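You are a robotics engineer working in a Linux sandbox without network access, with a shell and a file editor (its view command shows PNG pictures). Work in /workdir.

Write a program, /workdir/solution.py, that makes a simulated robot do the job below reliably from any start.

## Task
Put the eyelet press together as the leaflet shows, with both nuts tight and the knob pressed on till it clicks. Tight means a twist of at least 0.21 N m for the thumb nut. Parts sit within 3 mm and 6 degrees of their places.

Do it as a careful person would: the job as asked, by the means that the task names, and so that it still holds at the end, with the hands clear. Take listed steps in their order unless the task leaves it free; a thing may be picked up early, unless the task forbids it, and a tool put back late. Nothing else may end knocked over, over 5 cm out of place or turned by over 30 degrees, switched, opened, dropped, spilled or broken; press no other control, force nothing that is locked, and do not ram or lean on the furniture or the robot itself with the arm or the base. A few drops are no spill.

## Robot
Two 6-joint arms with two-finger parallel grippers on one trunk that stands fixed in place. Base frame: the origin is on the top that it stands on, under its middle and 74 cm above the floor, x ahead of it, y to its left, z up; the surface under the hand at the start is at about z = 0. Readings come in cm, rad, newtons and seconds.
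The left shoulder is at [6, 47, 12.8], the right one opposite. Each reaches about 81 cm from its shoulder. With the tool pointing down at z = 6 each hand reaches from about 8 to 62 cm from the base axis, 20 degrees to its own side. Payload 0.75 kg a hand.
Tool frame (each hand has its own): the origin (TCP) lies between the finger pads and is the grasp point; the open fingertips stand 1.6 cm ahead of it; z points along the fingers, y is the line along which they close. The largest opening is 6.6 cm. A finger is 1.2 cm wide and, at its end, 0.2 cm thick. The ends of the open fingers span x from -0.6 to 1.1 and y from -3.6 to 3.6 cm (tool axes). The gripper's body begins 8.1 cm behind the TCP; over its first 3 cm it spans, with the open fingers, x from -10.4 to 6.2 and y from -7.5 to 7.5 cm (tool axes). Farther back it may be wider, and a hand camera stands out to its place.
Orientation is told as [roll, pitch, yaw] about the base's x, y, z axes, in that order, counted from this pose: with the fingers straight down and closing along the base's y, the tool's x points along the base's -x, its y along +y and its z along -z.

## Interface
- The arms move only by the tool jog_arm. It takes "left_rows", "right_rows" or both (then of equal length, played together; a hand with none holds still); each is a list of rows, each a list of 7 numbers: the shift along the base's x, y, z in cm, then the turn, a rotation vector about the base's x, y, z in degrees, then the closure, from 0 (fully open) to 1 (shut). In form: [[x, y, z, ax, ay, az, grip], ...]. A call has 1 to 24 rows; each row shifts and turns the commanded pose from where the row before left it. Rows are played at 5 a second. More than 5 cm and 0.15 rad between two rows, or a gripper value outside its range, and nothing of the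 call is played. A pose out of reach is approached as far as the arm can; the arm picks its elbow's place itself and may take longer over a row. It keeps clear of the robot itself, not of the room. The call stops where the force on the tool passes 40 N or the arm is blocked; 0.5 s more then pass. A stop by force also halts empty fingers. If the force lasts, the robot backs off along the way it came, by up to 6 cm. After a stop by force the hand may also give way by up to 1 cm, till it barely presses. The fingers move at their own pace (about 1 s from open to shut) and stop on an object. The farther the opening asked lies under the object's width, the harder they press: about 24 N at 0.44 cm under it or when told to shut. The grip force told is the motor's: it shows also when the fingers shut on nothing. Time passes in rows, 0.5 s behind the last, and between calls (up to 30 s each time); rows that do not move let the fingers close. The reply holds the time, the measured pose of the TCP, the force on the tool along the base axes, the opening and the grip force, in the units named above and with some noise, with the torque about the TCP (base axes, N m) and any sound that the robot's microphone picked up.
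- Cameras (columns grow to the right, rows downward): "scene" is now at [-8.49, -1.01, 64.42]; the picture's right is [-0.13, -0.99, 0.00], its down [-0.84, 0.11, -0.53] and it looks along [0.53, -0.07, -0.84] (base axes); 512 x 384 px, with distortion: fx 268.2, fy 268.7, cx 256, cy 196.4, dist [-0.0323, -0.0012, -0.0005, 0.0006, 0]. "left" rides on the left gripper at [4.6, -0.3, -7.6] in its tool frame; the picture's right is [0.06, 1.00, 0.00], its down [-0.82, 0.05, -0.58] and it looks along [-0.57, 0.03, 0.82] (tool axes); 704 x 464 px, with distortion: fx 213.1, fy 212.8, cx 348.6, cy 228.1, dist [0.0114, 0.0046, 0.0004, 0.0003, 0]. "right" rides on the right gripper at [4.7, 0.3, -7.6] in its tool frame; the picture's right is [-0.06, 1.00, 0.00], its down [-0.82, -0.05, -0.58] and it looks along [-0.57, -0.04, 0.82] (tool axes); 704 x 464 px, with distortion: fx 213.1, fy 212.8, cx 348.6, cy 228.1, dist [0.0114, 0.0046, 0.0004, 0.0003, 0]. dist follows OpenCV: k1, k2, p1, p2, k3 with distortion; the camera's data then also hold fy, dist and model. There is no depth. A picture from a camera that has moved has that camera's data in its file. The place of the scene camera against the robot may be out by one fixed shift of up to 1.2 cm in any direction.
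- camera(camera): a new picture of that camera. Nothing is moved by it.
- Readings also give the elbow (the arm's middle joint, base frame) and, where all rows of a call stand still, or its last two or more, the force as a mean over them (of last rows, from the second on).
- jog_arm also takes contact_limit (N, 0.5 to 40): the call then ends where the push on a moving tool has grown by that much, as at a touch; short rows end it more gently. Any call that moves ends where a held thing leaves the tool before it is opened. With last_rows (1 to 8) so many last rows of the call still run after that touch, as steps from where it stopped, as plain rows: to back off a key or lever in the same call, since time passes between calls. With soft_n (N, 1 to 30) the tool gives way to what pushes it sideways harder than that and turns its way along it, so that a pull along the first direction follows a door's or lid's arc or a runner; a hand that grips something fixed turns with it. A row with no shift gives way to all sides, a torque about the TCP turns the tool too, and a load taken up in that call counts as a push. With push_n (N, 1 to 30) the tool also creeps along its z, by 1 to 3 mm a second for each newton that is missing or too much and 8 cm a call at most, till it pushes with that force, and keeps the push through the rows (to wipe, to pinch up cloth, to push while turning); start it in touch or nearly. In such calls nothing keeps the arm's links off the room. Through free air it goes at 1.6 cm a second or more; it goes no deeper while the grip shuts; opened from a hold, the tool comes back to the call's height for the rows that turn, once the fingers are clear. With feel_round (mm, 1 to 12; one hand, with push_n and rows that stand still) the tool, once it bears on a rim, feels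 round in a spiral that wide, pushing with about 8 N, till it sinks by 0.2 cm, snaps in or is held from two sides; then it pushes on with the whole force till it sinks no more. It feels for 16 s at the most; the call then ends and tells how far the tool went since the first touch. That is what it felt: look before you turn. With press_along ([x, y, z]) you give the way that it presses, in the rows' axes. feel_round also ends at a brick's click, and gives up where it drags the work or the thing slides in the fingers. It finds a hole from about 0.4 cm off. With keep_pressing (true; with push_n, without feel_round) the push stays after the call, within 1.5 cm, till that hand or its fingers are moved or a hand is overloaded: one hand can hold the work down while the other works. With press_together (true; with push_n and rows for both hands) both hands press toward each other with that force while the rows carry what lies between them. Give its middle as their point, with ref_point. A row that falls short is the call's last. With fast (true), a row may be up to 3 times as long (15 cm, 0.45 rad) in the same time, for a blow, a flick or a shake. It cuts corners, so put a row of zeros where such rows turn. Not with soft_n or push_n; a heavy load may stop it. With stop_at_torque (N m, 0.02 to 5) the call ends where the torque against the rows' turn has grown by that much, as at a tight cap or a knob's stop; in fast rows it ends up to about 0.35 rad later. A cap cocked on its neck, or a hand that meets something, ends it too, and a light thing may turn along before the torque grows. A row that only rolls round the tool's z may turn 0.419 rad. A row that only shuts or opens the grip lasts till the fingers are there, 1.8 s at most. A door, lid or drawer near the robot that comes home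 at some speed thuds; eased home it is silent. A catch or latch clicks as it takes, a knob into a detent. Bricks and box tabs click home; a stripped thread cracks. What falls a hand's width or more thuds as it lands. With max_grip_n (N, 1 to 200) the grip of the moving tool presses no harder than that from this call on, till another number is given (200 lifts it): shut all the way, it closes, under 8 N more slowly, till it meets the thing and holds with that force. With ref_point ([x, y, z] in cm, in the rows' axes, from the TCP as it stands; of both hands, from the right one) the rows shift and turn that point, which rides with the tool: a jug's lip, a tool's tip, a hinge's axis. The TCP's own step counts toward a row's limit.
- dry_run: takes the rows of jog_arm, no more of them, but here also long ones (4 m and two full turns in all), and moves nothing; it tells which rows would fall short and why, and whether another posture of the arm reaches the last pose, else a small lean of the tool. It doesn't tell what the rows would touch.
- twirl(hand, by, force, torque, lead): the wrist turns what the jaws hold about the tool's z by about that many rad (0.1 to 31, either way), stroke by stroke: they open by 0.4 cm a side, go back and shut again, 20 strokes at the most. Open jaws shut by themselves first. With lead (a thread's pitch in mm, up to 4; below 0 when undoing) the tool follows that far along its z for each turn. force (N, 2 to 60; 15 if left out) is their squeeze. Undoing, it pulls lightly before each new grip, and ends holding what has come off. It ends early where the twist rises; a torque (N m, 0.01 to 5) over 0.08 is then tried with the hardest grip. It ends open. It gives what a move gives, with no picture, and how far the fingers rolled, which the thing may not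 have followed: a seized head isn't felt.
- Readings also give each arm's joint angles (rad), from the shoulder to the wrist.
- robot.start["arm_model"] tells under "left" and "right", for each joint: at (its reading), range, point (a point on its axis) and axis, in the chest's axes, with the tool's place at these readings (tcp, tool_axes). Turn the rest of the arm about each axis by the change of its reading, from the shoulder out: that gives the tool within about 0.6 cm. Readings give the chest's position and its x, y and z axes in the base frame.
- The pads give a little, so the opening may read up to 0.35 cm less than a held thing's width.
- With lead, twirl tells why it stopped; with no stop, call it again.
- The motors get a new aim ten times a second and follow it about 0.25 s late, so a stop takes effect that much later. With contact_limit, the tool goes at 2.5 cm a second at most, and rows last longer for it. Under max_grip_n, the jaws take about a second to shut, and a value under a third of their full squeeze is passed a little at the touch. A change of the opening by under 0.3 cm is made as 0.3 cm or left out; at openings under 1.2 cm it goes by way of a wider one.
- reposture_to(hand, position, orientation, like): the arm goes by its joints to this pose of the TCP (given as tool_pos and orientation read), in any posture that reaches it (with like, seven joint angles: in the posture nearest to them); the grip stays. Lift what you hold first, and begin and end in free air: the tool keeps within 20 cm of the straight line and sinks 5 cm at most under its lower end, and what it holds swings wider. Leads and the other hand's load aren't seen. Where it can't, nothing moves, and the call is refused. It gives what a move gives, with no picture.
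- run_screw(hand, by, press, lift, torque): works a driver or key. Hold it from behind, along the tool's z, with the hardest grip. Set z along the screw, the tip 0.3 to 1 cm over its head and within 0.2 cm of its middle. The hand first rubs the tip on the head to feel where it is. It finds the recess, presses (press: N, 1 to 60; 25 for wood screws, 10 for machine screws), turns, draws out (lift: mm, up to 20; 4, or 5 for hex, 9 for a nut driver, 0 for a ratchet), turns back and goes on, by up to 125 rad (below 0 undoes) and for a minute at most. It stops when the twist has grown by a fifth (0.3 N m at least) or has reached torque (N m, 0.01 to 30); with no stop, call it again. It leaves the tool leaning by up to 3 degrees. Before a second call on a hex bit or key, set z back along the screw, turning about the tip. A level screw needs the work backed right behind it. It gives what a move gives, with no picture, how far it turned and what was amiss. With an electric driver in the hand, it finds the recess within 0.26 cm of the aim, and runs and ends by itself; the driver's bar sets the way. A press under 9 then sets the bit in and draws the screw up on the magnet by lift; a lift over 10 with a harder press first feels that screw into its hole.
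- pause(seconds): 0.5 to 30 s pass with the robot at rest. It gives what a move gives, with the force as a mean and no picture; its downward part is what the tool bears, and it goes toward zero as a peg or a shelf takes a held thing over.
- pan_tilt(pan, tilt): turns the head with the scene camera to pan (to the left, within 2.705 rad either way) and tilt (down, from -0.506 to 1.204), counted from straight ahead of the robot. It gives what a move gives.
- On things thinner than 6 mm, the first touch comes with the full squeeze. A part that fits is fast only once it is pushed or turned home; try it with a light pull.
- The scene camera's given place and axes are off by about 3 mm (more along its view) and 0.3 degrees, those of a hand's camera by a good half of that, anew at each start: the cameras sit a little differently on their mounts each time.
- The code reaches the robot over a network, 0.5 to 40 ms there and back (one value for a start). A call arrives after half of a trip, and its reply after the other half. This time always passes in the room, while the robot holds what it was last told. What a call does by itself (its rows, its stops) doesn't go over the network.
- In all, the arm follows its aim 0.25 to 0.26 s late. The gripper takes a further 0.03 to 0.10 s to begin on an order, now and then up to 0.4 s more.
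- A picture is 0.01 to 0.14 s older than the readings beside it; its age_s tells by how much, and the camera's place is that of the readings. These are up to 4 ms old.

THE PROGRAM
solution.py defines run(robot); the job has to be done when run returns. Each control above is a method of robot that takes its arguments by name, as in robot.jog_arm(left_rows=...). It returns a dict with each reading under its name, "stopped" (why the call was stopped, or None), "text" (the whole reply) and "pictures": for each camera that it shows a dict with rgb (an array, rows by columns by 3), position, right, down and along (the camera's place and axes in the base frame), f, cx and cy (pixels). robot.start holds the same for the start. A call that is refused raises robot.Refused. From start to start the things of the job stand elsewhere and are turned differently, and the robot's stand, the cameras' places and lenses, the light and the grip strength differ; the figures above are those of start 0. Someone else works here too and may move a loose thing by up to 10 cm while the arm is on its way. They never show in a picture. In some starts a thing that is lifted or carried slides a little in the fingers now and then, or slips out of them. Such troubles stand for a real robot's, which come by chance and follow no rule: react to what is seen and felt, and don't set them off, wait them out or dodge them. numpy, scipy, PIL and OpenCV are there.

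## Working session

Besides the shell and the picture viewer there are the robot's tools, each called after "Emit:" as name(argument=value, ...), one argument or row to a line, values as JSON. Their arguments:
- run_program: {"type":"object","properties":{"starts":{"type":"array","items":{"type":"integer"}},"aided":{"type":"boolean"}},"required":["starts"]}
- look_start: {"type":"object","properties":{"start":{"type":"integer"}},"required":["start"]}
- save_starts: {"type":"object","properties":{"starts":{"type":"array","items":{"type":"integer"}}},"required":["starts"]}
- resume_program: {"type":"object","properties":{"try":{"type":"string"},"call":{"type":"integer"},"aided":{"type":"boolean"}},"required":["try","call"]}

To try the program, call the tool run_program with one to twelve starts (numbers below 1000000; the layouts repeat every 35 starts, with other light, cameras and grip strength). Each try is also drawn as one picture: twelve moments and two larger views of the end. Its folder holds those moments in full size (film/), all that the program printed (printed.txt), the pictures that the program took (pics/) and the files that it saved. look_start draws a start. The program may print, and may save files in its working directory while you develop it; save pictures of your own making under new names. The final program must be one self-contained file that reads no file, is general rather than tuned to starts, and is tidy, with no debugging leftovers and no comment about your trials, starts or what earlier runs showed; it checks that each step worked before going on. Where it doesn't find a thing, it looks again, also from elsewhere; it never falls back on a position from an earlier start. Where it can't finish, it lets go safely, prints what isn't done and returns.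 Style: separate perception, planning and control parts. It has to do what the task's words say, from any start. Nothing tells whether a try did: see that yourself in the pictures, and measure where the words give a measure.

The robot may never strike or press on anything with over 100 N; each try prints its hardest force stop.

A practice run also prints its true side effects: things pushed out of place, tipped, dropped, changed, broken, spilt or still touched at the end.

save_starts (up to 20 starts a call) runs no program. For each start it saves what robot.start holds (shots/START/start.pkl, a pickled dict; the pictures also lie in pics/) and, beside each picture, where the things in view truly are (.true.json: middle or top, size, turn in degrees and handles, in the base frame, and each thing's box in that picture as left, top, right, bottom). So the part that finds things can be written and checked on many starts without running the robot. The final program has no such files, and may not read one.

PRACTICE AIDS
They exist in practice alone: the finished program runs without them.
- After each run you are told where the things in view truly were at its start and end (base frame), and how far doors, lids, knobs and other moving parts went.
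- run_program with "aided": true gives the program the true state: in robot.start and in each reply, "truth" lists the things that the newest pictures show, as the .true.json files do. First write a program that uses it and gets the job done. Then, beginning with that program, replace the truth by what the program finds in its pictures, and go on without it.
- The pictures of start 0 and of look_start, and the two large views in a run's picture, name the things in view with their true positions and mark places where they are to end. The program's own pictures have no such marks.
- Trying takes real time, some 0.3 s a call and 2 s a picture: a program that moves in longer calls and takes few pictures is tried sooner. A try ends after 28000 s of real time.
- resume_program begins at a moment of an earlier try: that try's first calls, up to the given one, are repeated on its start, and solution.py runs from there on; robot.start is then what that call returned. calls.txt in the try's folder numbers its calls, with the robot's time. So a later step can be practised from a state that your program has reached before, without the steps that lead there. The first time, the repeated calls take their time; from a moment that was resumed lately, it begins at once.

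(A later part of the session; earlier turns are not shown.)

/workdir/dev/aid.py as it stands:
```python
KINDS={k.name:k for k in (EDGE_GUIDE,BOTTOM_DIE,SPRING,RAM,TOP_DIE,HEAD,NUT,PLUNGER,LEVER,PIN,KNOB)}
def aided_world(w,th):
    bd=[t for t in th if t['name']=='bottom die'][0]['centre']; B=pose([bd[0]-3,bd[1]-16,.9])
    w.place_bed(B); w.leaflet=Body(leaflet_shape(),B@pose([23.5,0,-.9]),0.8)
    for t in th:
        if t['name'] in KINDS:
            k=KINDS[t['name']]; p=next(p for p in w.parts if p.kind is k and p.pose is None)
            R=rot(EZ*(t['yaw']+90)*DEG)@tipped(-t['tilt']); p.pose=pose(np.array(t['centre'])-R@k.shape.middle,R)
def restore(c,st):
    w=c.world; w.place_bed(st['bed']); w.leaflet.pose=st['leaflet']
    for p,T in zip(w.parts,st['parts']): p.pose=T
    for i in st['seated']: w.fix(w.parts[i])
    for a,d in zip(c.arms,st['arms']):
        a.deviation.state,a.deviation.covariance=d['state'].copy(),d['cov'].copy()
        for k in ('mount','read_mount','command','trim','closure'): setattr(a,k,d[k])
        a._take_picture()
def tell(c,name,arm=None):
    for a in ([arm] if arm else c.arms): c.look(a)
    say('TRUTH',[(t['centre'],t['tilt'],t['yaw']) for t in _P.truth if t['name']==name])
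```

```bash
cd /workdir && sed -n 1,330p src/h_task.py
```

```text
# ======================================================================================
# The job.
# ======================================================================================

class Cell:
    """Both arms among the things: looking and getting about."""

    def __init__(self, robot):
        self.robot, self.world = robot, World()
        self.arms = [Arm(robot, "left"), Arm(robot, "right")]

    def other(self, arm):
        return self.arms[arm is self.arms[0]]

    def standing(self, *ignored):
        """Everything that stays where it is."""
        bodies = [TABLE, MAST, *GUARDS, self.world.surroundings, *self.world.things]
        return [body for body in bodies if body not in (None, *ignored)]

    def allows(self, arm, tool, *ignored):
        """Whether a hand can take a tool pose without bearing on anything."""
        room = Obstacles(self.standing(*ignored)).room_for_arm(arm.linkage, tool, arm.opening)
        return room.min() > -0.3 and arm.linkage.strain(tool) < np.inf

    def go(self, arm, goal):
        """Go to a tool pose if there is a clear way to it."""
        obstacles = Obstacles(self.standing(arm.held) + self.other(arm).bodies[:-1])
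        router = Router(arm.linkage, obstacles, arm.opening, arm.load)
        path = router.room(goal) > -0.4 and router.route(arm.pose, goal)
        if path:
            arm.trim = np.zeros(6)
            arm.follow(path)
        return bool(path)

    def park(self, arm):
        goal = pose([20, 50 * arm.side, 24], tipped(-45 * arm.side, EZ) @ POINTING_DOWN)
        if not arm.held and norm(gap(arm.pose, goal)) > 2:
            self.go(arm, goal)

    def park_both(self):
        for arm in 2 * self.arms:
            self.park(arm)

    def travel(self, arm, goal, *later):
        """Go to a tool pose; the other arm makes room for it and for any later poses."""
        other = self.other(arm)
        swept = [body for tool in (goal, *later) for body in arm.linkage.bodies(tool, arm.opening)]
        if Obstacles(other.bodies[:-1]).room(swept).min() < 0.7:
            self.park(other)
        if not self.go(arm, goal):
            self.park(other)
            if not self.go(arm, goal):
                raise Mishap(f"no clear way for the {arm.name} arm")

    def look(self, arm):
        """A picture from a hand, placed exactly against the bed."""
        view, doubt = arm.view(self.other(arm).bodies), arm.deviation.doubt(arm.q)
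        fit = self.world.register(view, doubt)
        if fit.agreement < 0.5:
            near, view.pose = fit.agreement, arm.pose
            fit = self.world.register(view, doubt + spread((1, 1, 0.2), (0.5, 0.5, 1)))
            if fit.agreement < max(near + 0.1, 0.5):
                view.pose = arm.pose
                return view
            for each in self.arms:
                each.deviation.allow_slide(0.5)
        arm.deviation.learn(arm.q, view.pose, fit.information)
        arm.carry_along()
        return view

    def both_look(self):
        return [self.look(arm) for arm in self.arms]

    def watch(self, arm, part, *later, afresh=False):
        """Bring a free hand's camera to where it adds most to the other's view of a part's leading end."""
        worker, target = self.other(arm), part.pose[:3, 3]
        swept = [body for tool in (worker.pose, *later)
                 for body in worker.linkage.bodies(tool, worker.opening + 1)]
        points = part.skeleton[part.shape.skeleton[:, 2] < 3]
        theirs, ours = (unit(target - (each.pose @ each.mount)[:3, 3]) for each in (worker, arm))
        blinds, scenery = worker.bodies, [body for body in self.world.things if body is not part]

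        def merit(tool):
            view = arm.view_from(tool, blinds)
            sight = unit(target - view.eye)
            if afresh and angle_between(sight, ours) < 25 * DEG:
                return 0
            return (view.shows(points, scenery).mean() / math.sqrt(norm(target - view.eye))
                    * norm(np.cross(sight, theirs)) * norm(sight[:2]))

        arm.set_opening(FULL_OPENING)
        options = vantages(arm, Obstacles(self.standing() + swept), target, merit)
        for tool in itertools.islice(options, 12):
            if norm(gap(arm.pose, tool)) < 0.1 or self.go(arm, tool):
                return


class Surveyor:
    """Finds the bed and the loose parts."""

    SPOTS = [(-10, 20), (-9, 5), (10, 5), (12, 20), (12, 36), (-10, 36), (2, 50)]   # from the bed

    def __init__(self, cell):
        self.cell, self.world, self.arms = cell, cell.world, cell.arms
        self.random = np.random.default_rng(0)

    def overview(self, pan=0.0, tilt=1.05):
        self.cell.park_both()
        self.cell.robot.pan_tilt(pan=pan, tilt=tilt)
        picture = self.cell.robot.camera(camera="scene")["pictures"]["scene"]
        return View(picture, camera_pose(picture), pose(), self.arms[0].bodies + self.arms[1].bodies)

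    def find_bed(self):
        gazes = (0, 1.05), (0.5, 0.95), (-0.5, 0.95), (0, 0.7)
        if not any(self.world.locate_bed(self.overview(*gaze)) for gaze in gazes):
            raise Mishap("the press bed is nowhere to be seen")

    def tour(self, scatter):
        """Views from the head, and from both hands all over the bench."""
        views = [self.overview()]
        self.world.register(views[0], spread(0.8, 0.4))
        for arm in self.arms:
            arm.set_opening(FULL_OPENING)
            for spot in self.SPOTS:
                dx, dy, turn = scatter * self.random.uniform(-1, 1, 3)
                attitude = tipped(6 * turn - 80 * arm.side, EZ) @ tipped(-10) @ POINTING_DOWN
                above = [spot[0] + dx, spot[1] * arm.side + dy, 20.5]
                tool = pose(apply(self.world.bed.pose, above), attitude)
                if self.cell.allows(arm, shifted(tool, -3 * EZ)) and self.cell.go(arm, tool):
                    views.append(self.cell.look(arm))
            self.cell.park(arm)
        return views

    def survey(self):
        """Find all loose parts, looking again from elsewhere while one is missing."""
        views = []
        for scatter in (1, 7):
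            views += self.tour(scatter)
            self.world.fit_leaflet(views, 0.5)
            fixed = self.cell.standing(TABLE, *GUARDS, *self.world.loose)
            Inventory(self.world, views, fixed + [arm.bodies[-1] for arm in self.arms]).place_parts()
            if all(part.pose is not None for part in self.world.parts):
                return


class Handler:
    """Takes up loose parts and sets them down."""

    def __init__(self, cell):
        self.cell, self.world, self.arms = cell, cell.world, cell.arms
        self.failed = []    # tool poses of moves that went wrong

    def hands(self, part, daring=0.0):
        obstacles = Obstacles(self.cell.standing(part), daring)
        return [(arm.linkage, obstacles) for arm in self.arms]

    def stops(self, part, rests, grasps=None):
        hands = self.hands(part)
        return [Station(part.kind, at, hands, grasps)
                for at in free_places(part.kind, rests, self.world.bed, hands[0][1])]

    def plan(self, step, part):
        """The next move: to the seat, or else to a stop where the part can be taken anew."""
        kind = part.kind
        seat = Seat(step, self.world.seat(step), self.hands(part))
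        for daring in (0, 0.25):
            sources = [Station(kind, at, self.hands(part, daring))
                       for at in (part.pose, levelled(part, kind.rests[:2], 20))]
            for station, tool in itertools.product((*sources, seat), self.failed):
                station.shun(tool)
            for regrasps in range(3):
                if move := first_move(sources, self.stops(part, kind.rests[:regrasps]), seat, regrasps):
                    return move
        raise Mishap(f"no way to take the {kind.name} to its place")

    def sight(self, arm, part, shift):
        """Look at a loose part from near by; returns the motion from where it was thought to be."""
        expected, tilt = part.pose, part.tilt_doubt
        near = guess(part, expected, (shift, shift, 0.05 + 0.04 * tilt), (tilt, tilt, 3))
        upset = guess(part, expected, (0.7, 0.7, 0.15), 8)
        likeness = self.world.refit(part, [self.cell.look(arm)], near, upset)
        if likeness < max(0.62 - 0.1 * part.setbacks, 0.4):
            part.pose = expected
            raise Mishap(f"the {part.kind.name} is not where it was")
        part.pose = part.nearest_twin(part.pose, expected)
        return part.pose @ inv(expected)

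    def grip(self, arm, part, move):
        """Take hold of a part; False where it lies otherwise than the move was planned for."""
        arm.set_opening(move.grasp.wide)
        self.cell.travel(arm, backed(move.take, LOOK_FROM), move.take)
        take = self.sight(arm, part, 0.4) @ move.take
        if not all(self.cell.allows(arm, backed(take, way), part) for way in (0, 3)):
            return False
        arm.glide(backed(take, 3.0))
        if norm(gap(take, self.sight(arm, part, 0.15) @ take)[:3]) > 0.4:
            return False
        arm.aim(backed(take, 2.3), take[:3, 2], PAD, 0.15)
        if arm.slide(take, take[:3, 2], 1.3) > 0.35:
            arm.withdraw(-3 * take[:3, 2])
            raise Mishap(f"the fingers did not get round the {part.kind.name}")
        arm.set_opening(0)
        if abs(arm.opening + 0.15 - move.grasp.width) > 0.4:
            raise Mishap(f"the fingers missed the {part.kind.name}")
        part.pose = squared_up(part, arm.pose, move.grasp)
        arm.note_hold(part)
        return True

    def lift(self, arm, direction):
        """Draw the held part straight out of whatever it lies on or in."""
        part = arm.held
        obstacles = Obstacles(self.cell.standing(part))

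        def clear(way):
            lifted = Body(part.shape, shifted(part.pose, (way - 0.8) * direction))
            return obstacles.room([lifted]).min() > -0.1

        arm.withdraw(next(filter(clear, np.arange(LIFT, 15, 0.5)), LIFT) * direction)

    def measure_hold(self, arm):
        """See how the part lies in the fingers; returns the views, or none if they don't show it."""
        part, pads = arm.held, arm.pose @ pose(EZ)
        views = self.cell.both_look()
        as_taken = spread_in(pads, part.pose, (0.1, 0.07, 0.1), (0.2, part.tilt_doubt, 0.2))
        slid = spread_in(pads, part.pose, (0.5, 0.08, 0.5), (0.7, 8, 0.7))
        if self.world.refit(part, views, (part.pose, as_taken), (part.pose, slid)) < 0.45:
            arm.carry_along()
            return []
        arm.note_hold(part)
        return views

    def line_up(self, arm, at):
        """Bring the held part to a pose nearby, by sight; returns the last views of it."""
        for _ in range(3):
            views = self.measure_hold(arm)
            ready = arm.holding_at(at)
            if not self.cell.allows(arm, ready, arm.held):
                raise Mishap(f"the {arm.held.kind.name} is held awkwardly")
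            turn = norm(gap(arm.pose, ready)[3:])
            if turn > 6 * DEG:
                self.cell.travel(arm, ready)
            else:
                arm.glide(ready)
            if turn < 3 * DEG:
                break
        return views

    def let_go(self, arm):
        """Open a little, and draw back till the fingers can open and shut freely."""
        arm.note_hold(None)
        arm.set_opening(arm.opening + 0.85)
        obstacles = Obstacles(self.cell.standing())

        def clear(way):
            tool = backed(arm.pose, way)
            return obstacles.room([f for gape in (0, 2, 4) for f in fingers_at(tool, gape)]).min() > 0.3

        arm.withdraw(-next(filter(clear, (3, 4, 5, 6)), 4) * arm.pose[:3, 2])

    def set_down(self, arm, stop, tool):
        part = arm.held
        self.cell.travel(arm, shifted(tool, LIFT * EZ), tool)
        self.cell.watch(self.cell.other(arm), part, tool)
        self.line_up(arm, shifted(stop.pose, 1.2 * EZ))
        arm.aim(arm.holding_at(shifted(stop.pose, 0.5 * EZ)), -EZ, PAD, 0.15)
        arm.slide(arm.holding_at(shifted(stop.pose, -0.15 * EZ)), -EZ, 0.4)
        self.let_go(arm)
        part.tilt_doubt = 0.35
        as_put = guess(part, stop.pose, (0.3, 0.3, 0.05), (0.2, 0.2, 3))
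        if self.world.refit(part, self.cell.both_look(), as_put) < 0.65:
            raise Mishap(f"the {part.kind.name} did not stay where it was put")

    def put_aside(self, arm):
        """Set the held part down wherever that is easiest with the present hold."""
        part, hand = arm.held, self.arms.index(arm)
        grasps = [Grasp(inv(arm.load.pose), arm.opening, 0)]
        for rest in part.kind.rests:
            stop = easiest_stop(self.stops(part, [rest], grasps), hand)
            if stop:
                return self.set_down(arm, stop, stop.tool(hand, 0))
        raise Mishap(f"no place to set the {part.kind.name} down")


class Fitter:
    """Puts held parts in their seats, and turns or presses them home."""

    TIGHT = 0.21        # N m
    LEAD = 0.02         # how far a nut advances for each rad

    def __init__(self, cell, handler):
        self.cell, self.world, self.arms, self.handler = cell, cell.world, cell.arms, handler

    def short(self, step, part):
        """How far short of its seat a part is, along the way in."""
        seat = self.world.seat(step)
        return (part.middle - apply(seat, part.shape.middle)) @ seat[:3, 2]

    def thread(self, arm, step, gate):
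        """Get the part's leading end through a gate, by gentle tries."""
        part, search = arm.held, HoleSearch(step.seat[:3, 2])
        for attempt in range(15):
            seat = self.world.seat(step)
            if attempt % 6 == 0:
                self.cell.watch(self.cell.other(arm), part, arm.holding_at(seat), afresh=attempt > 0)
            if attempt % 3 == 0:
                views = self.handler.line_up(arm, seat @ pose((gate + 1.0) * EZ))
                if not views:
                    raise Mishap(f"the {part.kind.name} has moved in the fingers")
                seat = self.world.review_seat(step, views)
                if not self.cell.allows(arm, arm.holding_at(seat @ pose(step.drop * EZ)), part):
                    raise Mishap(f"the {part.kind.name} is held awkwardly")
            axis = seat[:3, 2]
            entry = arm.holding_at(shifted(seat, gate * axis + search.best()))
            arm.aim(shifted(entry, 0.3 * axis), -axis, arm.load.pose[:3, 3])
            if all(arm.slide(shifted(entry, -depth * axis), -axis) < 0.23 for depth in (0.4, 0.75)):
                return
            search.missed_at(gap(seat, part.pose)[:3])
            if step.push:
                arm.work_in(-step.push * axis, 0.5 * step.push, arm.load.pose[:3, 3])
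                if self.short(step, part) < gate - 0.3:
                    return
            arm.glide(shifted(arm.pose, 0.6 * axis))
        raise Mishap(f"the {part.kind.name} would not go in")

    def run_in(self, arm, step, short):
        """Slide a threaded part on till it is a given way short of its seat."""
        seat = self.world.seat(step)
        for attempt in range(4):
```

```bash
cd /workdir && sed -n 330,610p src/h_task.py
```

```text
        for attempt in range(4):
            if attempt == 2:
                self.handler.measure_hold(arm)
            left = arm.slide(arm.holding_at(seat @ pose((short - 0.08) * EZ)), -seat[:3, 2])
            if left < 0.26:
                return
            if step.push:
                arm.work_in(-step.push * seat[:3, 2], (0.5 + 0.15 * attempt) * step.push, PAD)
        if not step.push or left > 1.6:
            raise Mishap(f"the {step.kind.name} stuck {left:.1f} cm short")

    def insert(self, arm, step, move):
        seat = move.target
        self.cell.travel(arm, shifted(move.leave, (step.gates[0] + HOVER) * seat.axis), move.leave)
        self.thread(arm, step, step.gates[0])
        for gate in step.gates[1:]:
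            self.run_in(arm, step, gate + 0.9)
            self.thread(arm, step, gate)
        if step.kind is KNOB:
            self.press(arm, seat.axis, arm.load.middle, (3, 6, 11, 15, 18, 21))
        else:
            release = seat.shortfall(*seat.hands[move.hand], move.grasp, arm.holding_at(seat.pose))
            self.run_in(arm, step, min(release, step.drop))

    def come_down(self, arm, tool, direction, opening):
        """Bring empty fingers to a pose at the press, along a direction."""
        arm.set_opening(opening)
        self.cell.travel(arm, shifted(tool, -2.5 * direction), tool)
        self.cell.look(arm)
        arm.aim(shifted(tool, -1.3 * direction), direction, PAD, 0.1)
        arm.slide(tool, direction, 0.7)

    def stroke(self, arm, tool, angles, limit):
        """Grip a nut and roll the wrist through some angles, till the twist passes a limit.

        Returns the twists felt, and whether the nut held the hand back.
        """
        tool = arm.rolled(tool, angles[0])
        arm.roll(tool, angles[0], 0.41)
        arm.settle(tool, 0.11)
        arm.set_opening(0)
        if abs(arm.opening - 2.6) > 0.4:
            raise Mishap("the fingers missed the thumb nut")
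        twists, held_back = [], False
        for angle in angles[1:]:
            arm.roll(tool, angle, 0.25)
            twists.append(arm.twist)
            held_back = arm.twist > limit or norm(gap(tool, arm.pose)[:2]) > 0.35
            if held_back:
                break
        arm.set_opening(3.9)
        return twists, held_back

    def tighten(self, step, left):
        """Run a nut down, then twist it till the twist, less the friction of running, is enough."""
        seat = self.world.seat(step)
        arm = min(self.arms, key=lambda each: norm(each.linkage.shoulder - seat[:3, 3]))
        last = arm.rolled(seat @ pose((0.6 + FINGERTIP) * EZ, POINTING_DOWN), 0)
        self.cell.park(self.cell.other(arm))
        self.come_down(arm, backed(last, left), -EZ, 3.9)
        running = []
        for _ in range(14):
            angles = np.linspace(-2.8, 2.8, 5 if left > 0.12 else 15)
            twists, held_back = self.stroke(arm, backed(last, max(left - 0.05, 0)), angles, 0.27)
            left -= self.LEAD * (angles[len(twists)] - angles[0])
            running += twists[:-1]
            if held_back:
                peaks = [max(self.stroke(arm, last, first + 0.07 * np.arange(8), np.inf)[0])
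                         for first in (-0.42, 0)]
                twist = max(peaks) - np.median(running or [0.1])
                print(f"thumb nut twisted to {twist:.2f} N m")
                if twist >= self.TIGHT:
                    arm.settle(last @ pose(rotation=rot(arm.q[5] * EZ)), 0.2)
                    return arm.withdraw(4 * EZ)
        raise Mishap("the thumb nut did not get tight")

    def heard_click(self):
        return any("snap" in sound or "click" in sound for arm in self.arms for sound in arm.sounds)

    def press(self, arm, axis, point, forces):
        """Press against an axis with growing forces, till a click is heard."""
        start = arm.pose
        for force in forces:
            if not self.heard_click():
                sunk = gap(start, arm.pose)[:3] @ axis
                arm.press(-force * axis, point, shifted(start, sunk * axis))
        arm.relax()

    def push_home(self, step, part, forces):
        """Push on the end of a part with the tips of the shut fingers."""
        seat = self.world.seat(step)
        axis, short = seat[:3, 2], self.short(step, part)
        end = apply(seat, 2 * part.shape.middle)
        tools = [pose(end, tipped(yaw, EZ) @ tipped(lean) @ POINTING_DOWN) @ pose(-PAD)
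                 for yaw in range(0, 360, 15) for lean in range(-45, 46, 15)]
        options = [(arm.linkage.strain(shifted(tool, 3 * axis)) + 2 * slant, arm, tool)
                   for arm in self.arms for tool in tools
                   if (slant := angle_between(tool[:3, 2], -axis)) < 62 * DEG]
        for _, arm, tool in sorted(options, key=lambda option: option[0]):
            if all(self.cell.allows(arm, shifted(tool, way * axis), part) for way in (0, short + 3)):
                self.come_down(arm, shifted(tool, short * axis), -axis, 0)
                arm.slide(tool, -axis)
                self.press(arm, axis, PAD, forces)
                return arm.withdraw(2 * axis - 2 * tool[:3, 2])
        raise Mishap(f"no way to push the {part.kind.name} home")


class Assembler:
    """Does the steps of the leaflet, checking each."""

    ATTEMPTS = 8

    def __init__(self, robot):
        self.cell = Cell(robot)
        self.world, self.arms = self.cell.world, self.cell.arms
        self.surveyor, self.handler = Surveyor(self.cell), Handler(self.cell)
        self.fitter = Fitter(self.cell, self.handler)

    def off_axis(self, step, part):
        """How far a part is from the way into its seat."""
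        if part.pose is None:
            return np.inf
        x, y, z = apply(inv(self.world.seat(step)), part.middle) - part.shape.middle
        return norm([x, y, z - np.clip(z, 0, step.gates[0])])

    def way_out(self, step, part):
        return self.world.seat(step)[:3, 2] if self.off_axis(step, part) < 0.7 else EZ

    def inspect(self, step, part, *shorts):
        """Look for a part on its way in, first at the given ways short of its seat.

        Returns how far short it sits.
        """
        seat, views = self.world.seat(step), self.cell.both_look()
        for tried in (shorts, np.arange(0, step.gates[0], 0.4)):
            guesses = [guess(part, seat @ pose(short * EZ), 0.12, turn)
                       for turn in (0.5, 5) for short in tried]
            likeness = self.world.refit(part, views, *guesses)
            if likeness > 0.85:
                break
        part.pose = part.nearest_twin(part.pose, seat)
        askew = self.off_axis(step, part) > 0.3 or norm(gap(seat, part.pose)[3:]) > 5 * DEG
        if likeness < max(0.72 - 0.05 * part.setbacks, 0.55) or askew:
            raise Mishap(f"the {part.kind.name} does not sit in its place")
        return self.fitter.short(step, part)

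    def carry(self, step, part, move):
        """Make one move; returns whether that has brought the part to its seat."""
        arm = self.arms[move.hand]
        if not self.handler.grip(arm, part, move):
            return False
        self.handler.lift(arm, self.way_out(step, part))
        if not isinstance(move.target, Seat):
            self.handler.set_down(arm, move.target, move.leave)
            return False
        for each in self.arms:
            each.sounds.clear()
        self.fitter.insert(arm, step, move)
        self.handler.let_go(arm)
        return True

    def bring(self, step, part):
        """Take a loose part to its seat, with stops on the way where it needs another grasp."""
        for _ in range(6):
            move = self.handler.plan(step, part)
            try:
                if self.carry(step, part, move):
                    return
            except Mishap:
                self.handler.failed += [move.take, move.leave]
                raise
        raise Mishap(f"the {part.kind.name} could not be brought to its place")

    def finish(self, step, part):
        """Turn or press a part home where it needs that, and see that it is there."""
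        short = self.inspect(step, part, 0 if self.fitter.heard_click() else step.snug)
        if step.kind is NUT and short < step.snug + 0.4:
            self.fitter.tighten(step, max(short, 0))
            short = self.inspect(step, part, 0)
        elif step.kind is KNOB and not self.fitter.heard_click():
            self.fitter.push_home(step, part, (6, 12, 17, 22, 27, 32))
            short = self.inspect(step, part, 0)
            if not self.fitter.heard_click():
                raise Mishap("the lever knob did not click")
        elif step.push and short > 0.17:
            self.fitter.push_home(step, part, (step.push,))
            short = self.inspect(step, part, 0)
        if short > 0.25:
            raise Mishap(f"the {part.kind.name} sits {short:.1f} cm short of its place")
        self.world.fix(part)

    def free_hands(self, step):
        """Set down what is held and open the fingers; returns whether a part was set down."""
        for arm in self.arms:
            arm.take_command()
            if arm.closure == 1 and not (arm.held and arm.opening > 0.4):
                self.handler.let_go(arm)
        for arm in self.arms:
            if arm.held:
                self.handler.lift(arm, self.way_out(step, arm.held))
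                self.handler.put_aside(arm)
                return True
        return False

    def is_in(self, step, part):
        """Whether a part is so far in that it only has to be turned or pushed home."""
        limit = 1.6 if step.push and part.setbacks % 2 else step.snug + 0.25
        return self.off_axis(step, part) < 0.3 and self.fitter.short(step, part) < limit

    def part_for(self, step):
        return min((part for part in self.world.loose if part.kind is step.kind),
                   key=lambda part: self.off_axis(step, part))

    def gather_round(self, step):
        entering = Body(step.kind.shape, self.world.seat(step) @ pose(step.gates[-1] * EZ))
        for arm in self.arms:
            self.cell.watch(arm, entering)

    def find_again(self, step):
        """Look for a step's part at its seat, if it was last seen there, and then all over the bench."""
        part = self.part_for(step)
        if self.off_axis(step, part) < 4:
            self.gather_round(step)
            with contextlib.suppress(Mishap):
                self.inspect(step, part, step.snug)
                return
        self.surveyor.survey()

    def attempt(self, step, afresh):
        if afresh and not self.free_hands(step):
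            self.find_again(step)
        part = self.part_for(step)
        if part.pose is None:
            raise Mishap(f"the {part.kind.name} is nowhere to be seen")
        if self.is_in(step, part):
            self.gather_round(step)
        else:
            self.bring(step, part)
        self.finish(step, part)

    def do(self, step):
        for attempt in range(self.ATTEMPTS):
            try:
                return self.attempt(step, afresh=attempt > 0)
            except Mishap as mishap:
                print(f"{step.kind.name}: {mishap}")
                self.part_for(step).setbacks += 1
        raise Mishap(f"the {step.kind.name} could not be fitted")

    def begin(self):
        for arm in self.arms:
            arm.take_command()
            arm.set_opening(FULL_OPENING)
            arm.calibrate_camera()
        self.surveyor.find_bed()
        self.surveyor.survey()

    def end(self):
        """Leave the hands empty and clear, and tell what is not done."""
        left = LEAFLET[len(self.world.seated):]
        if left:
            with contextlib.suppress(Mishap):
                self.free_hands(left[0])
        with contextlib.suppress(Mishap):
            self.cell.park_both()
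        print("Not done: " + ", ".join(step.kind.name for step in left) if left
              else "The eyelet press is put together.")


def run(robot):
    assembler = Assembler(robot)
    try:
        assembler.begin()
        for step in LEAFLET:
            assembler.do(step)
    except (Mishap, robot.Refused) as trouble:
        print(f"Giving up: {trouble}")
    assembler.end()
```

```bash
cd /workdir && cat src/f_plan.py
```

```text
# ======================================================================================
# Planning: clear routes, grasps, and where the free hand watches from.
# ======================================================================================

class Mishap(Exception):
    """A step went otherwise than planned."""


class Obstacles:
    """Things to keep clear of. Room is the gap beyond a thing's berth, told up to AMPLE."""

    AMPLE = 3.0

    def __init__(self, bodies, daring=0.0):
        self.bodies, self.daring = bodies, daring
        self.skeletons = [body.skeleton for body in bodies]
        self.reach = np.array([[body.berth + self.AMPLE] for body in bodies])
        self.low = np.array([points.min(0) for points in self.skeletons]) - self.reach
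        self.high = np.array([points.max(0) for points in self.skeletons]) + self.reach

    def room(self, movers):
        """The room that the movers have at each obstacle."""
        room = np.full(len(self.bodies), self.AMPLE)
        for mover in movers:
            points = mover.skeleton
            low, high = points.min(0), points.max(0)
            for i in np.flatnonzero(((high > self.low) & (low < self.high)).all(1)):
                body, theirs = self.bodies[i], self.skeletons[i]
                ours = points[((points > self.low[i]) & (points < self.high[i])).all(1)]
                theirs = theirs[((theirs > low - self.reach[i]) & (theirs < high + self.reach[i])).all(1)]
                for solid, near in ((body, ours), (mover, theirs)):
                    if len(near):
                        room[i] = min(room[i], solid.distance(near).min() - body.berth)
        return room + self.daring

    def room_for_arm(self, linkage, tool, opening, load=None):
        """The same for an arm, with its own upper arm last. The load's pose is in tool axes."""
        *movers, upper_arm, _ = linkage.bodies(tool, opening)
        own = upper_arm.distance(np.vstack([body.corners for body in movers[:3]])).min() - 2.0
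        if load:
            movers.append(Body(load.shape, tool @ load.pose))
        return np.r_[self.room(movers), min(own, self.AMPLE)]


def between(A, B, share):
    return nudged(A, share * gap(A, B))


def drawn_in(linkage, tool, reach):
    """The tool pose drawn level toward the shoulder till the wrist is within reach of it."""
    wrist = tool[:3, 3] - linkage.HAND * tool[:3, 2] - linkage.shoulder
    excess = norm(wrist[:2]) - math.sqrt(max(reach ** 2 - wrist[2] ** 2, 20.0 ** 2))
    return shifted(tool, -max(excess, 0) * unit(wrist * [1, 1, 0]))


class Router:
    """Finds a clear way for one arm, as one tool pose for each row; slower where it is tight."""

    MARGIN = 1.2

    def __init__(self, linkage, obstacles, opening, load):
        self.linkage, self.obstacles, self.opening, self.load = linkage, obstacles, opening, load

    def room(self, tool):
        return self.obstacles.room_for_arm(self.linkage, tool, self.opening, self.load).min()

    def _escape(self, tool):
        """The end of the roomiest short straight move out of a tight place."""
        def roominess(end):
            rooms = [self.room(between(tool, end, share)) for share in (0.15, 0.35, 0.6, 1)]
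            return min(rooms) + 0.2 * rooms[-1] - 0.05 * self.linkage.strain(end)

        directions = [tipped(azimuth, EZ) @ tipped(slant) @ EZ
                      for azimuth in range(0, 360, 45) for slant in (35, 70)]
        return max((shifted(tool, 4.5 * way) for way in (EZ, -tool[:3, 2], *directions)), key=roominess)

    def _ways_out(self, tool):
        ways, firsts = [], [[tool], [tool, shifted(tool, -5 * tool[:3, 2])]]
        if self.room(tool) < self.MARGIN:
            firsts.append([tool, self._escape(tool)])
        for first in firsts:
            ways.append(first)
            for height in (10, 16, 22, 28, 34):
                rise = height - first[-1][2, 3]
                if rise > 1:
                    high = drawn_in(self.linkage, shifted(first[-1], rise * EZ), 58.5)
                    ways.append(first + [high])
        return ways + [way + [drawn_in(self.linkage, way[-1], 44)] for way in ways
                       if way[-1][2, 3] > 15]

    def _length(self, A, B):
        step = gap(A, B)
        return norm(step[:3]) + 10 * norm(step[3:])

    def _leg(self, A, B, needed):
        """The poses from A to B, or None if they come too near to something."""
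        qa, qb = self.linkage.joints(A), self.linkage.joints(B)
        straight = norm(gap(A, B)[3:]) < 0.1 and abs(qa[0] - qb[0]) < 0.3
        shares = np.linspace(0, 1, 9)

        def at(share):
            return between(A, B, share) if straight else self.linkage.tool(qa + share * (qb - qa))

        steps = [gap(*pair) for pair in itertools.pairwise(map(at, shares))]
        lengths = np.cumsum([0] + [max(norm(s[:3]), 32 * norm(s[3:])) + 1e-6 for s in steps])
        poses, done, room = [], 0.0, self.room(A)
        while done < lengths[-1]:
            done += np.clip(1.0 + 1.3 * room, 1.0, 3.6 if self.load else 4.4)
            tool = at(np.interp(done, lengths, shares))
            room = self.room(tool)
            if room < needed(tool):
                return None
            poses.append(tool)
        return poses

    def route(self, start, goal):
        ends = [(start, min(self.room(start), 0.1)), (goal, self.room(goal))]

        def needed(tool):
            return min(self.MARGIN, *(room - 0.15 + 0.1 * max(self._length(end, tool) - 4, 0)
                                      for end, room in ends))

        outs, ins = ([way for way in self._ways_out(end)
                      if all(self.linkage.strain(T) < np.inf for T in way[1:])]
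                     for end in (start, goal))
        options = [list(itertools.pairwise(a + b[::-1])) for a in outs for b in ins]
        legs = {}
        for option in sorted(options, key=lambda pairs: sum(self._length(*p) + 1 for p in pairs)):
            keys = [A.tobytes() + B.tobytes() for A, B in option]
            if any(legs.get(key, []) is None for key in keys):
                continue
            for key, (A, B) in zip(keys, option):
                legs[key] = legs.get(key) or self._leg(A, B, needed)
                if legs[key] is None:
                    break
            else:
                return [tool for key in keys for tool in legs[key]]
        return None


PAD = np.array([0.2, 0, FINGERTIP])     # the point between the fingertips, in tool axes
LOOK_FROM = 4.5                         # how far short of a grasp the hand takes its last look
LIFT = 1.5                              # how far a part is lifted straight up, at least
HOVER = 2.0                             # how far short of its first gate a part arrives


def backed(tool, distance):
    return shifted(tool, -distance * tool[:3, 2])


@dataclass(eq=False)
class Grasp:
    tool: np.ndarray    # in the part's frame
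    width: float
    cost: float

    @property
    def wide(self):
        return self.width + 1.1

    @property
    def loose(self):
        return self.width + 0.7


@lru_cache(maxsize=None)
def grasps_of(kind):
    itself, grasps = Obstacles([Body(kind.shape, pose(), 0)]), []
    bites = ((0.3, 0.5), (0.7, 0.0), (1.2, 0.15))
    for (height, closing, width), aside, degrees, (bite, cost) in itertools.product(
            kind.holds, kind.asides, range(-180, 180, 10), bites):
        by_its_ends = abs(closing[2]) > 0.5
        if by_its_ends and kind.is_round and abs(degrees) > 10:
            continue
        along = tipped(degrees, closing) @ (EX if by_its_ends else -EZ)
        R = np.c_[np.cross(closing, along), closing, along]
        tool = pose(height * EZ + aside * EY - R @ (PAD - bite * EZ), R)
        bodies = [*fingers_at(tool, width + 0.1), *fingers_at(backed(tool, 2), width + 0.4),
                  Body(GRIPPER, backed(tool, -1.5))]
        if itself.room(bodies).min() > 0:
            grasps.append(Grasp(tool, width, cost + 0.3 * aside ** 2))
    return grasps


def squared_up(part, tool, grasp):
    """The pose in which the pads leave a part as they close on it."""
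    at = part.nearest_twin(part.pose, tool @ inv(grasp.tool))
    pads = at @ grasp.tool @ pose(EZ)
    aside = (tool[:3, 3] - pads[:3, 3]) @ tool[:3, 1]
    squared = nudged(pads, np.r_[aside * tool[:3, 1], rotvec(swing(pads[:3, 1], tool[:3, 1]))])
    return squared @ inv(pads) @ at


class Station:
    """A pose in which a part rests, with what it costs to hold it there in each way."""

    def __init__(self, kind, at, hands, grasps=None):
        self.pose, self.grasps = at, grasps or grasps_of(kind)
        self.hands = hands      # for each hand its linkage and its obstacles
        self.tools = np.array([[at @ S @ g.tool for S in kind.symmetries] for g in self.grasps])
        self.costs = np.full((len(hands), *self.tools.shape[:2]), np.inf)
        for grasp, twin in np.argwhere(self.tools[:, :, 2, 2] < -0.3):
            tool = self.tools[grasp, twin]
            lean = math.acos(min(-tool[2, 2], 1))
            for hand, (linkage, _) in enumerate(hands):
                self.costs[hand, grasp, twin] = linkage.strain(tool) + lean ** 2
        self.checked = set()

    def shun(self, tool):
        """Make holds dearer that are like one that has failed."""
        alike = np.einsum("gtij,ij->gt", self.tools[..., :3, :3], tool[:3, :3]) > 2.8
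        self.costs += 0.5 * (alike & (norm(self.tools[..., :3, 3] - tool[:3, 3], axis=2) < 2))

    def check(self, hand, grasp):
        """Look into the best twin for a hand and grasp; False if that changes its cost."""
        way = hand, grasp, self.costs[hand, grasp].argmin()
        if way in self.checked:
            return True
        self.checked.add(way)
        self.costs[way] += self.trouble(*self.hands[hand], self.grasps[grasp], self.tools[way[1:]])
        return False

    def tool(self, hand, grasp):
        return self.tools[grasp, self.costs[hand, grasp].argmin()]

    def trouble(self, linkage, obstacles, grasp, tool):
        worst = 0.0
        for at in (tool, backed(tool, 2), backed(tool, LOOK_FROM), shifted(tool, LIFT * EZ)):
            room = obstacles.room_for_arm(linkage, at, grasp.wide).min()
            if room < 0:
                return np.inf
            worst = max(worst, 0.5 * linkage.strain(at) + 2 * max(0.4 - room, 0))
        return worst


class Seat(Station):
    """A part's place in the press."""

    def __init__(self, step, at, hands):
        super().__init__(step.kind, at, hands)
        self.step, self.axis = step, at[:3, 2]

    def shortfall(self, linkage, obstacles, grasp, tool):
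        """How far short of the seat the fingers have to let go."""
        def clear(short):
            at = shifted(tool, short * self.axis)
            return obstacles.room_for_arm(linkage, at, grasp.loose).min() > 0

        shorts = np.arange(self.step.snug, self.step.drop + 0.01, 0.2)
        return next(filter(clear, shorts)) if clear(shorts[-1]) else np.inf

    def trouble(self, linkage, obstacles, grasp, tool):
        short = self.shortfall(linkage, obstacles, grasp, tool)
        if short == np.inf:
            return np.inf
        worst = 0.0
        for at in (backed(shifted(tool, short * self.axis), 2),
                   shifted(tool, (self.step.gates[0] + HOVER) * self.axis)):
            if obstacles.room_for_arm(linkage, at, grasp.loose).min() < 0:
                return np.inf
            worst = max(worst, linkage.strain(at))
        return 0.5 * worst + short


def free_places(kind, rests, bed, obstacles):
    """Poses in which a part can be set down on the board, clear of everything else."""
    places = []
    for x, y in itertools.product((-8, 2, 12), (-31, -22, -14, -6, 6, 14, 22, 31)):
        for rotation in (R for rest in rests for R in kind.attitudes(rest, 45)):
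            at = kind.resting(rotation, apply(bed.pose, [x, y, 0]))
            if obstacles.room([Body(kind.shape, shifted(at, 0.8 * EZ))]).min() > 0.6:
                places.append(at)
    return places


@dataclass(eq=False)
class Move:
    """Taking a part and leaving it elsewhere."""

    hand: int
    grasp: Grasp
    take: np.ndarray    # the tool's poses
    leave: np.ndarray
    target: Station


def first_move(sources, stops, seat, regrasps):
    """The first move of the cheapest way from a source to the seat with so many regrasps at stops."""
    grasp_costs = np.array([grasp.cost for grasp in seat.grasps])
    best = {station: station.costs.min(2) for station in (*sources, *stops, seat)}
    for _ in range(6000):
        layers = [sources, *[stops] * regrasps, [seat]]
        arrived, trail = np.zeros(1), []
        for here, there in itertools.pairwise(layers):
            taking, leaving = (np.array([best[s] + grasp_costs / 2 for s in layer]).reshape(len(layer), -1)
                               for layer in (here, there))
            holding = arrived[:, None] + taking
            total = holding.min(0) + leaving
            arrived = total.min(1)
            trail.append((here, there, holding.argmin(0), total.argmin(1)))
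        if arrived[0] == np.inf:
            return None
        index, sound = 0, True
        for here, there, came_from, held_by in reversed(trail):
            way = divmod(held_by[index], len(grasp_costs))
            target, index = there[index], came_from[held_by[index]]
            for station in (target, here[index]):
                sound &= station.check(*way)
                best[station][way] = station.costs[way].min()
        if sound:
            take, leave = sources[index].tool(*way), target.tool(*way)
            return Move(way[0], seat.grasps[way[1]], take, leave, target)
    return None


def easiest_stop(stops, hand):
    """The best of some stations for a hand that can only keep its one grasp."""
    while stops := [stop for stop in stops if stop.costs[hand].min() < np.inf]:
        stop = min(stops, key=lambda each: each.costs[hand].min())
        if stop.check(hand, 0):
            return stop
    return None


class HoleSearch:
    """Where to try next for a hole that may lie a little off the place where it was seen."""

    DOUBT, CAPTURE = 0.08, 0.07

    def __init__(self, axis):
        ticks = np.linspace(-0.24, 0.24, 13)
        self.places = np.array(list(itertools.product(ticks, ticks, [0]))) @ swing(EZ, axis).T
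        self.axis = axis
        self.belief = self._near(np.zeros(3), self.DOUBT)

    def _near(self, offset, width):
        return np.exp(-(np.cross(self.places - offset, self.axis) ** 2).sum(1) / (2 * width ** 2))

    def best(self):
        return max(self.places, key=lambda place: self.belief @ self._near(place, self.CAPTURE))

    def missed_at(self, offset):
        self.belief *= 1 - 0.9 * self._near(offset, self.CAPTURE)


def gazing(eye, target, mount):
    """The tool pose whose camera is at eye and has the target just beyond the fingertips."""
    sight = unit(target - eye)
    across = unit(np.cross(EZ, sight))
    along = tipped(22, across) @ sight
    R = np.c_[np.cross(across, along), across, along]
    return pose(eye - R @ mount[:3, 3], R)


def vantages(arm, obstacles, target, merit):
    """Tool poses from which to watch a target, the best first; merit rates a pose from 0 to 1."""
    options = [(-0.25, arm.pose)]
    for azimuth, pitch, distance in itertools.product(range(0, 360, 15), (12, 25, 40, 55), (16, 20, 26)):
        eye = target + distance * tipped(azimuth, EZ) @ tipped(-pitch) @ EX
        tool = gazing(eye, target, arm.mount)
        options.append((0.1 * arm.linkage.strain(tool), tool))
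    rated = [(merit(tool) * (1 - cost), tool) for cost, tool in options if cost < 0.6]
    for _, tool in sorted(rated, key=lambda option: -option[0]):
        if obstacles.room_for_arm(arm.linkage, tool, arm.opening).min() > 1.0:
            yield tool
```

```bash
cd /workdir && cat dev/x10.py && cat mk.py && cat dev/wrap.py && ls runs | tail -30
```

```text
def run(robot):
    cell=Cell(robot); arm=cell.arms[0]; rnd=np.random.default_rng(1); out=[]
    for a in cell.arms: a.take_command()
    ob=Obstacles([TABLE,MAST,arm.bodies[-1]]); T0=arm.command
    while len(out)<1500:
        mast=len(out)%3==2
        r=rnd.uniform(5,16) if mast else rnd.uniform(11,24); a=rnd.uniform(-60,140) if mast else rnd.uniform(-130,60)
        p=np.array([0,0,0] if mast else [6,47,0])+tipped(a,EZ)@EX*r+EZ*(rnd.uniform(1.5,8) if rnd.random()<.7 else rnd.uniform(8,30))
        T=pose(p,tipped(rnd.uniform(0,65),tipped(rnd.uniform(0,360),EZ)@EX)@tipped(rnd.uniform(0,360),EZ)@POINTING_DOWN)
        if arm.linkage.strain(T)>4: continue
        room=ob.room_for_arm(arm.linkage,T,3.5)
        if room.min()<0 or (room[1:].min()>2.9 and rnd.random()<.6): continue
        U=shifted(T,12*EZ+(0 if mast else 5)*tipped(a,EZ)@EX)
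        rows=[np.r_[g[:3],g[3:]/DEG,0.47].tolist() for g in (gap(T0,U),gap(U,T))]
        if not out: arm.set_opening(3.5)
        rep=robot._r.dry_run(left_rows=rows); out.append((T,rep))
    _pickle.dump(out,open('dry.pkl','wb'))
"""mk.py EXPERIMENT [RUN STEP|end]: build solution.py for development"""
import sys,glob,pickle,numpy as np
src=''.join(open(f).read() for f in sorted(glob.glob('/workdir/src/[a-y]_*.py')))
res='None'
if len(sys.argv)>2:
    log=pickle.load(open(sorted(glob.glob(f'/workdir/runs/{sys.argv[2]}*/log.pkl'),key=len)[0],'rb'))
    e=[e for e in log if (e.get('tag')=='step' and str(e['i'])==sys.argv[3]) or e.get('tag')==sys.argv[3]][0]; print('resume after call',e['n'])
    def r(x):
        if isinstance(x,np.ndarray): return 'np.array(%r)'%x.tolist()
        if isinstance(x,dict): return '{'+','.join('%r:%s'%(k,r(v)) for k,v in x.items())+'}'
        if isinstance(x,list): return '['+','.join(map(r,x))+']'
        return repr(x)
    res=r(e['state'])
x='' if sys.argv[1]=='-' else '\nRESUME='+res+'\n'+open('/workdir/dev/aid.py').read()+''.join(open(f'/workdir/dev/{n}.py').read() for n in sys.argv[1].split(','))
open('/workdir/solution.py','w').write(src+x+open('/workdir/dev/wrap.py').read())


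# ---------------------------------------------------------------- development only
import pickle as _pickle, time as _time, traceback as _tb
class _Proxy:
    def __init__(s, robot):
        s._r = robot; s.Refused = robot.Refused; s.start = robot.start; s.log = [dict(call='start', kw={}, r=s._pack(robot.start), t=_time.time())]; s.n = 0; s.truth = robot.start.get('truth'); s.pics = {}
    def _pack(s, r):
        r = dict(r)
        if r.get('pictures'):
            r['pictures'] = {k: {**p, 'rgb': cv2.imencode('.jpg', p['rgb'][..., ::-1], [cv2.IMWRITE_JPEG_QUALITY, 96, cv2.IMWRITE_JPEG_SAMPLING_FACTOR, cv2.IMWRITE_JPEG_SAMPLING_FACTOR_444])[1], 'jpg': 1} for k, p in r['pictures'].items()}
        return r
    def __getattr__(s, name):
        f = getattr(s._r, name)
        def g(**kw):
            t = _time.time(); s.n += 1
            r = f(**kw); s.log.append(dict(call=name, n=s.n, kw=kw, r=s._pack(r), t=t, dt=_time.time() - t))
            for p in (r.get('pictures') or {}).values(): p['n'] = s.n
            if r.get('truth'): s.truth = r['truth']; _moved(s.truth)
            extra = [l for l in r.get('text', '').split('\n') if l and not l.startswith(('left_', 'right_', 'time_s', 'chest', 'head pan', 'truth', 'left joints allow', 'right joints allow'))]
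            if extra and name != 'camera': say('   >', name, ' | '.join(extra)[:400])
            return r
        return g
_LAST = {}
def _moved(th):
    held = [a.held.kind.name for a in _C[0].arms if a.held] if _C else []
    for t in th:
        c = np.array(t.get('centre') or t.get('top')); old = _LAST.setdefault(t['name'], []); n = 2 if t['name'] in ('thumb nut', 'return spring') else 1
        if t['name'] not in [s.kind.name for s in LEAFLET] + ['press bed', 'press kit board', 'press leaflet']: continue
        d = [norm(c - o['centre']) for o in old]
        if len(old) < n and min(d, default=9) > 1.5: old.append(t); continue
        i = int(np.argmin(d))
        if n == 2 and d[i] > .6 and len(old) == 2:
            same = [k for k in range(2) if any(u is not t and u['name'] == t['name'] and norm(np.array(u['centre']) - old[k]['centre']) < .6 for u in th)]
            if same: i = 1 - same[0]
        if (d[i] > .45 or abs(t['tilt'] - old[i]['tilt']) > 8):
            if t['name'] not in held: say('   TRUTH', t['name'], old[i]['centre'], '->', t['centre'], t['tilt'], t['yaw'])
            old[i] = t
_P = None; _T = open('trace.txt', 'w')
def say(*a): print(_P.n if _P else 0, *a, file=_T, flush=True)
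def note(tag, **k):
    if _P: _P.log.append(dict(call='note', tag=tag, n=_P.n, **k))
def _g(d): return '[%5.1f %5.1f %5.1f mm %4.1f %4.1f %4.1f]' % (*(d[:3] * 10), *(d[3:] / DEG))
def _patch(cls, name):
    def deco(f):
        old = getattr(cls, name); setattr(cls, name, lambda s, *a, **k: f(old, s, *a, **k))
    return deco
_C = []
def _state():
    c = _C[0]; w = c.world
    return dict(bed=w.bed and w.bed.pose, leaflet=w.leaflet and w.leaflet.pose, parts=[p.pose for p in w.parts], seated=[w.parts.index(p) for p in w.seated],
                arms=[dict(pose=a.pose, opening=a.opening, held=a.held and w.parts.index(a.held), state=a.deviation.state.copy(), cov=a.deviation.covariance.copy(), mount=a.mount, read_mount=a.read_mount, command=a.command, trim=a.trim.copy(), closure=a.closure) for a in c.arms])
@_patch(Cell, '__init__')
def _(old, s, *a): old(s, *a); _C[:] = [s]
@_patch(View, '__init__')
def _(old, s, picture, *a): old(s, picture, *a); s.n = picture.get('n', 0)
@_patch(World, 'register')
def _(old, s, view, *a, **k):
    T = view.pose; fit = old(s, view, *a, **k); say('      register', _g(gap(T, view.pose)), '%.2f' % fit.agreement, sum(map(len, fit.outlines)))
    note('view', pic=view.n, pose=view.pose, before=T, mount=view.mount, state=_state()); return fit
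@_patch(Alignment, 'refine')
def _(old, s, *a, **k):
    old(s, *a, **k)
    if isinstance(s.mover, Part) and _R: say('        try', _g(gap(s.start, s.mover.pose)), '%.2f' % s.agreement)
    return s
_R = []
@_patch(World, 'refit')
def _(old, s, part, views, *a, **k):
    if _Q: return old(s, part, views, *a, **k)
    T = part.pose; _R[:] = a[1:]; r = old(s, part, views, *a, **k); _R.clear(); say('     refit', part.kind.name, _g(gap(T, part.nearest_twin(part.pose, T))) if T is not None else "-", '%.2f' % r, 'at', _g(gap(pose(), part.nearest_twin(inv(s.bed.pose) @ part.pose, pose()))), [v.n for v in views])
    note('refit', part=s.parts.index(part) if part in s.parts else None, pics=[v.n for v in views], before=T, state=_state()); return r
_F = []; _Q = []; _S = {}
@_patch(Inventory, '_search')
def _(old, s, part, g): r = old(s, part, g); _S[part] = r[0]; return r
@_patch(Inventory, 'place_parts')
def _(old, s):
    t = _time.time(); _Q.append(1); old(s); _Q.clear(); note('inventory', state=_state(), pics=[m.view.n for m in s.maps])
    say('INVENTORY', len(s.maps), 'views %.0fs' % (_time.time() - t), *['%s:%.0f%s' % (p.kind.name.split()[-1][:3], 100 * _S[p], 'NONE' if p.pose is None else '' if angle_between(p.pose[:3, 2] * np.sign(p.pose[2, 2] if p.kind in (SPRING, RAM, EDGE_GUIDE) else 1), EZ) < .02 else '/%.0f' % (angle_between(p.pose[:3, 2], EZ) / DEG)) for p in s.world.loose])
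@_patch(Arm, 'work_in')
def _(old, s, *a): T = s.pose; old(s, *a); say('    work_in', _g(gap(T, s.pose)))
@_patch(Arm, '_jog')
def _(old, s, *a, **k):
    old(s, *a, **k)
    if _F: _F.append(_F[0]())
def _traced(name):
    @_patch(Arm, name)
    def _(old, s, goal, d, *a, **k):
        point = s.load.pose[:3, 3] if s.load else PAD
        B = np.eye(3) if abs(d[2]) > .99 else swing(EZ, -d); f = lambda: '%.0f,%.0f,%.0f' % tuple((apply(s.pose, point) - apply(goal, point)) @ B * 100 + .0); _F[:] = [f]
        try: return old(s, goal, d, *a, **k)
        finally: say('    ' + name, ' '.join(_F[1:]), '|', '%.1f %.1f %.1f' % tuple(gap(goal, s.pose)[3:] / DEG), 'F', *[e for e in _P.log if e['call'] == 'jog_arm'][-1]['r'][s.name + '_ft_force']); _F.clear()
_traced('aim'); _traced('slide')
@_patch(Arm, 'follow')
def _(old, s, path): old(s, path); say('       follow', s.name, len(path), _g(gap(path[-1], s.pose)))
@_patch(Arm, 'set_opening')
def _(old, s, o, *a, **k):
    n = _P.n; old(s, o, *a, **k)
    if _P.n > n: say('    opening', s.name, '%.2f -> %.2f' % (o, s.opening))
@_patch(Mishap, '__init__')
def _(old, s, *a): Exception.__init__(s, *a); say('!! MISHAP', *a)
@_patch(Assembler, 'do')
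def _(old, s, step, *a):
    say('STEP', LEAFLET.index(step), step.kind.name, 'real %.0f' % (_time.time() - _P.log[0]['t'])); note('step', i=LEAFLET.index(step), state=_state()); return old(s, step, *a)
@_patch(Handler, 'plan')
def _(old, s, *a, **k):
    t = _time.time(); m = old(s, *a, **k); L = s.arms[m.hand].linkage
    f = lambda T: '%s lean %2.0f az %4.0f q5 %4.0f' % (T[:3, 3].round(1), angle_between(T[:3, 2], -EZ) / DEG, np.arctan2(T[1, 2], T[0, 2]) / DEG, L.joints(T)[5] / DEG)
    say('  plan', 'LR'[m.hand], m.grasp.cost, '|', f(m.take), '|', f(m.leave), type(m.target).__name__, '%.1fs' % (_time.time() - t)); return m
@_patch(Fitter, 'stroke')
def _(old, s, arm, tool, *a):
    r = old(s, arm, tool, *a); say('   stroke', np.array(r[0]), r[1], gap(tool, arm.pose)[:3]); return r
_run = run
def run(robot):
    global _P
    _P = _Proxy(robot); _moved(_P.truth or []); t0 = _time.time()
    np.set_printoptions(precision=2, suppress=True, linewidth=200)
    try: _run(_P)
    except Exception: print(_tb.format_exc().split('\n')[-2]); say(_tb.format_exc())
    finally:
        say('END real %.0f s, in calls %.0f s' % (_time.time() - t0, sum(e.get('dt', 0) for e in _P.log)))
        if _C: note('end', state=_state())
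        _pickle.dump(_P.log, open('log.pkl', 'wb'))
031_start4
031_start5
031_start7
031_start9
032_start0
033_start36
033_start37
033_start39
033_start40
033_start42
033_start44
033_start47
033_start48
033_start59
033_start61
033_start65
033_start68
034_start0
035_start101
035_start102
035_start104
035_start71
035_start73
035_start75
035_start77
035_start78
035_start80
035_start82
035_start94
035_start96
```

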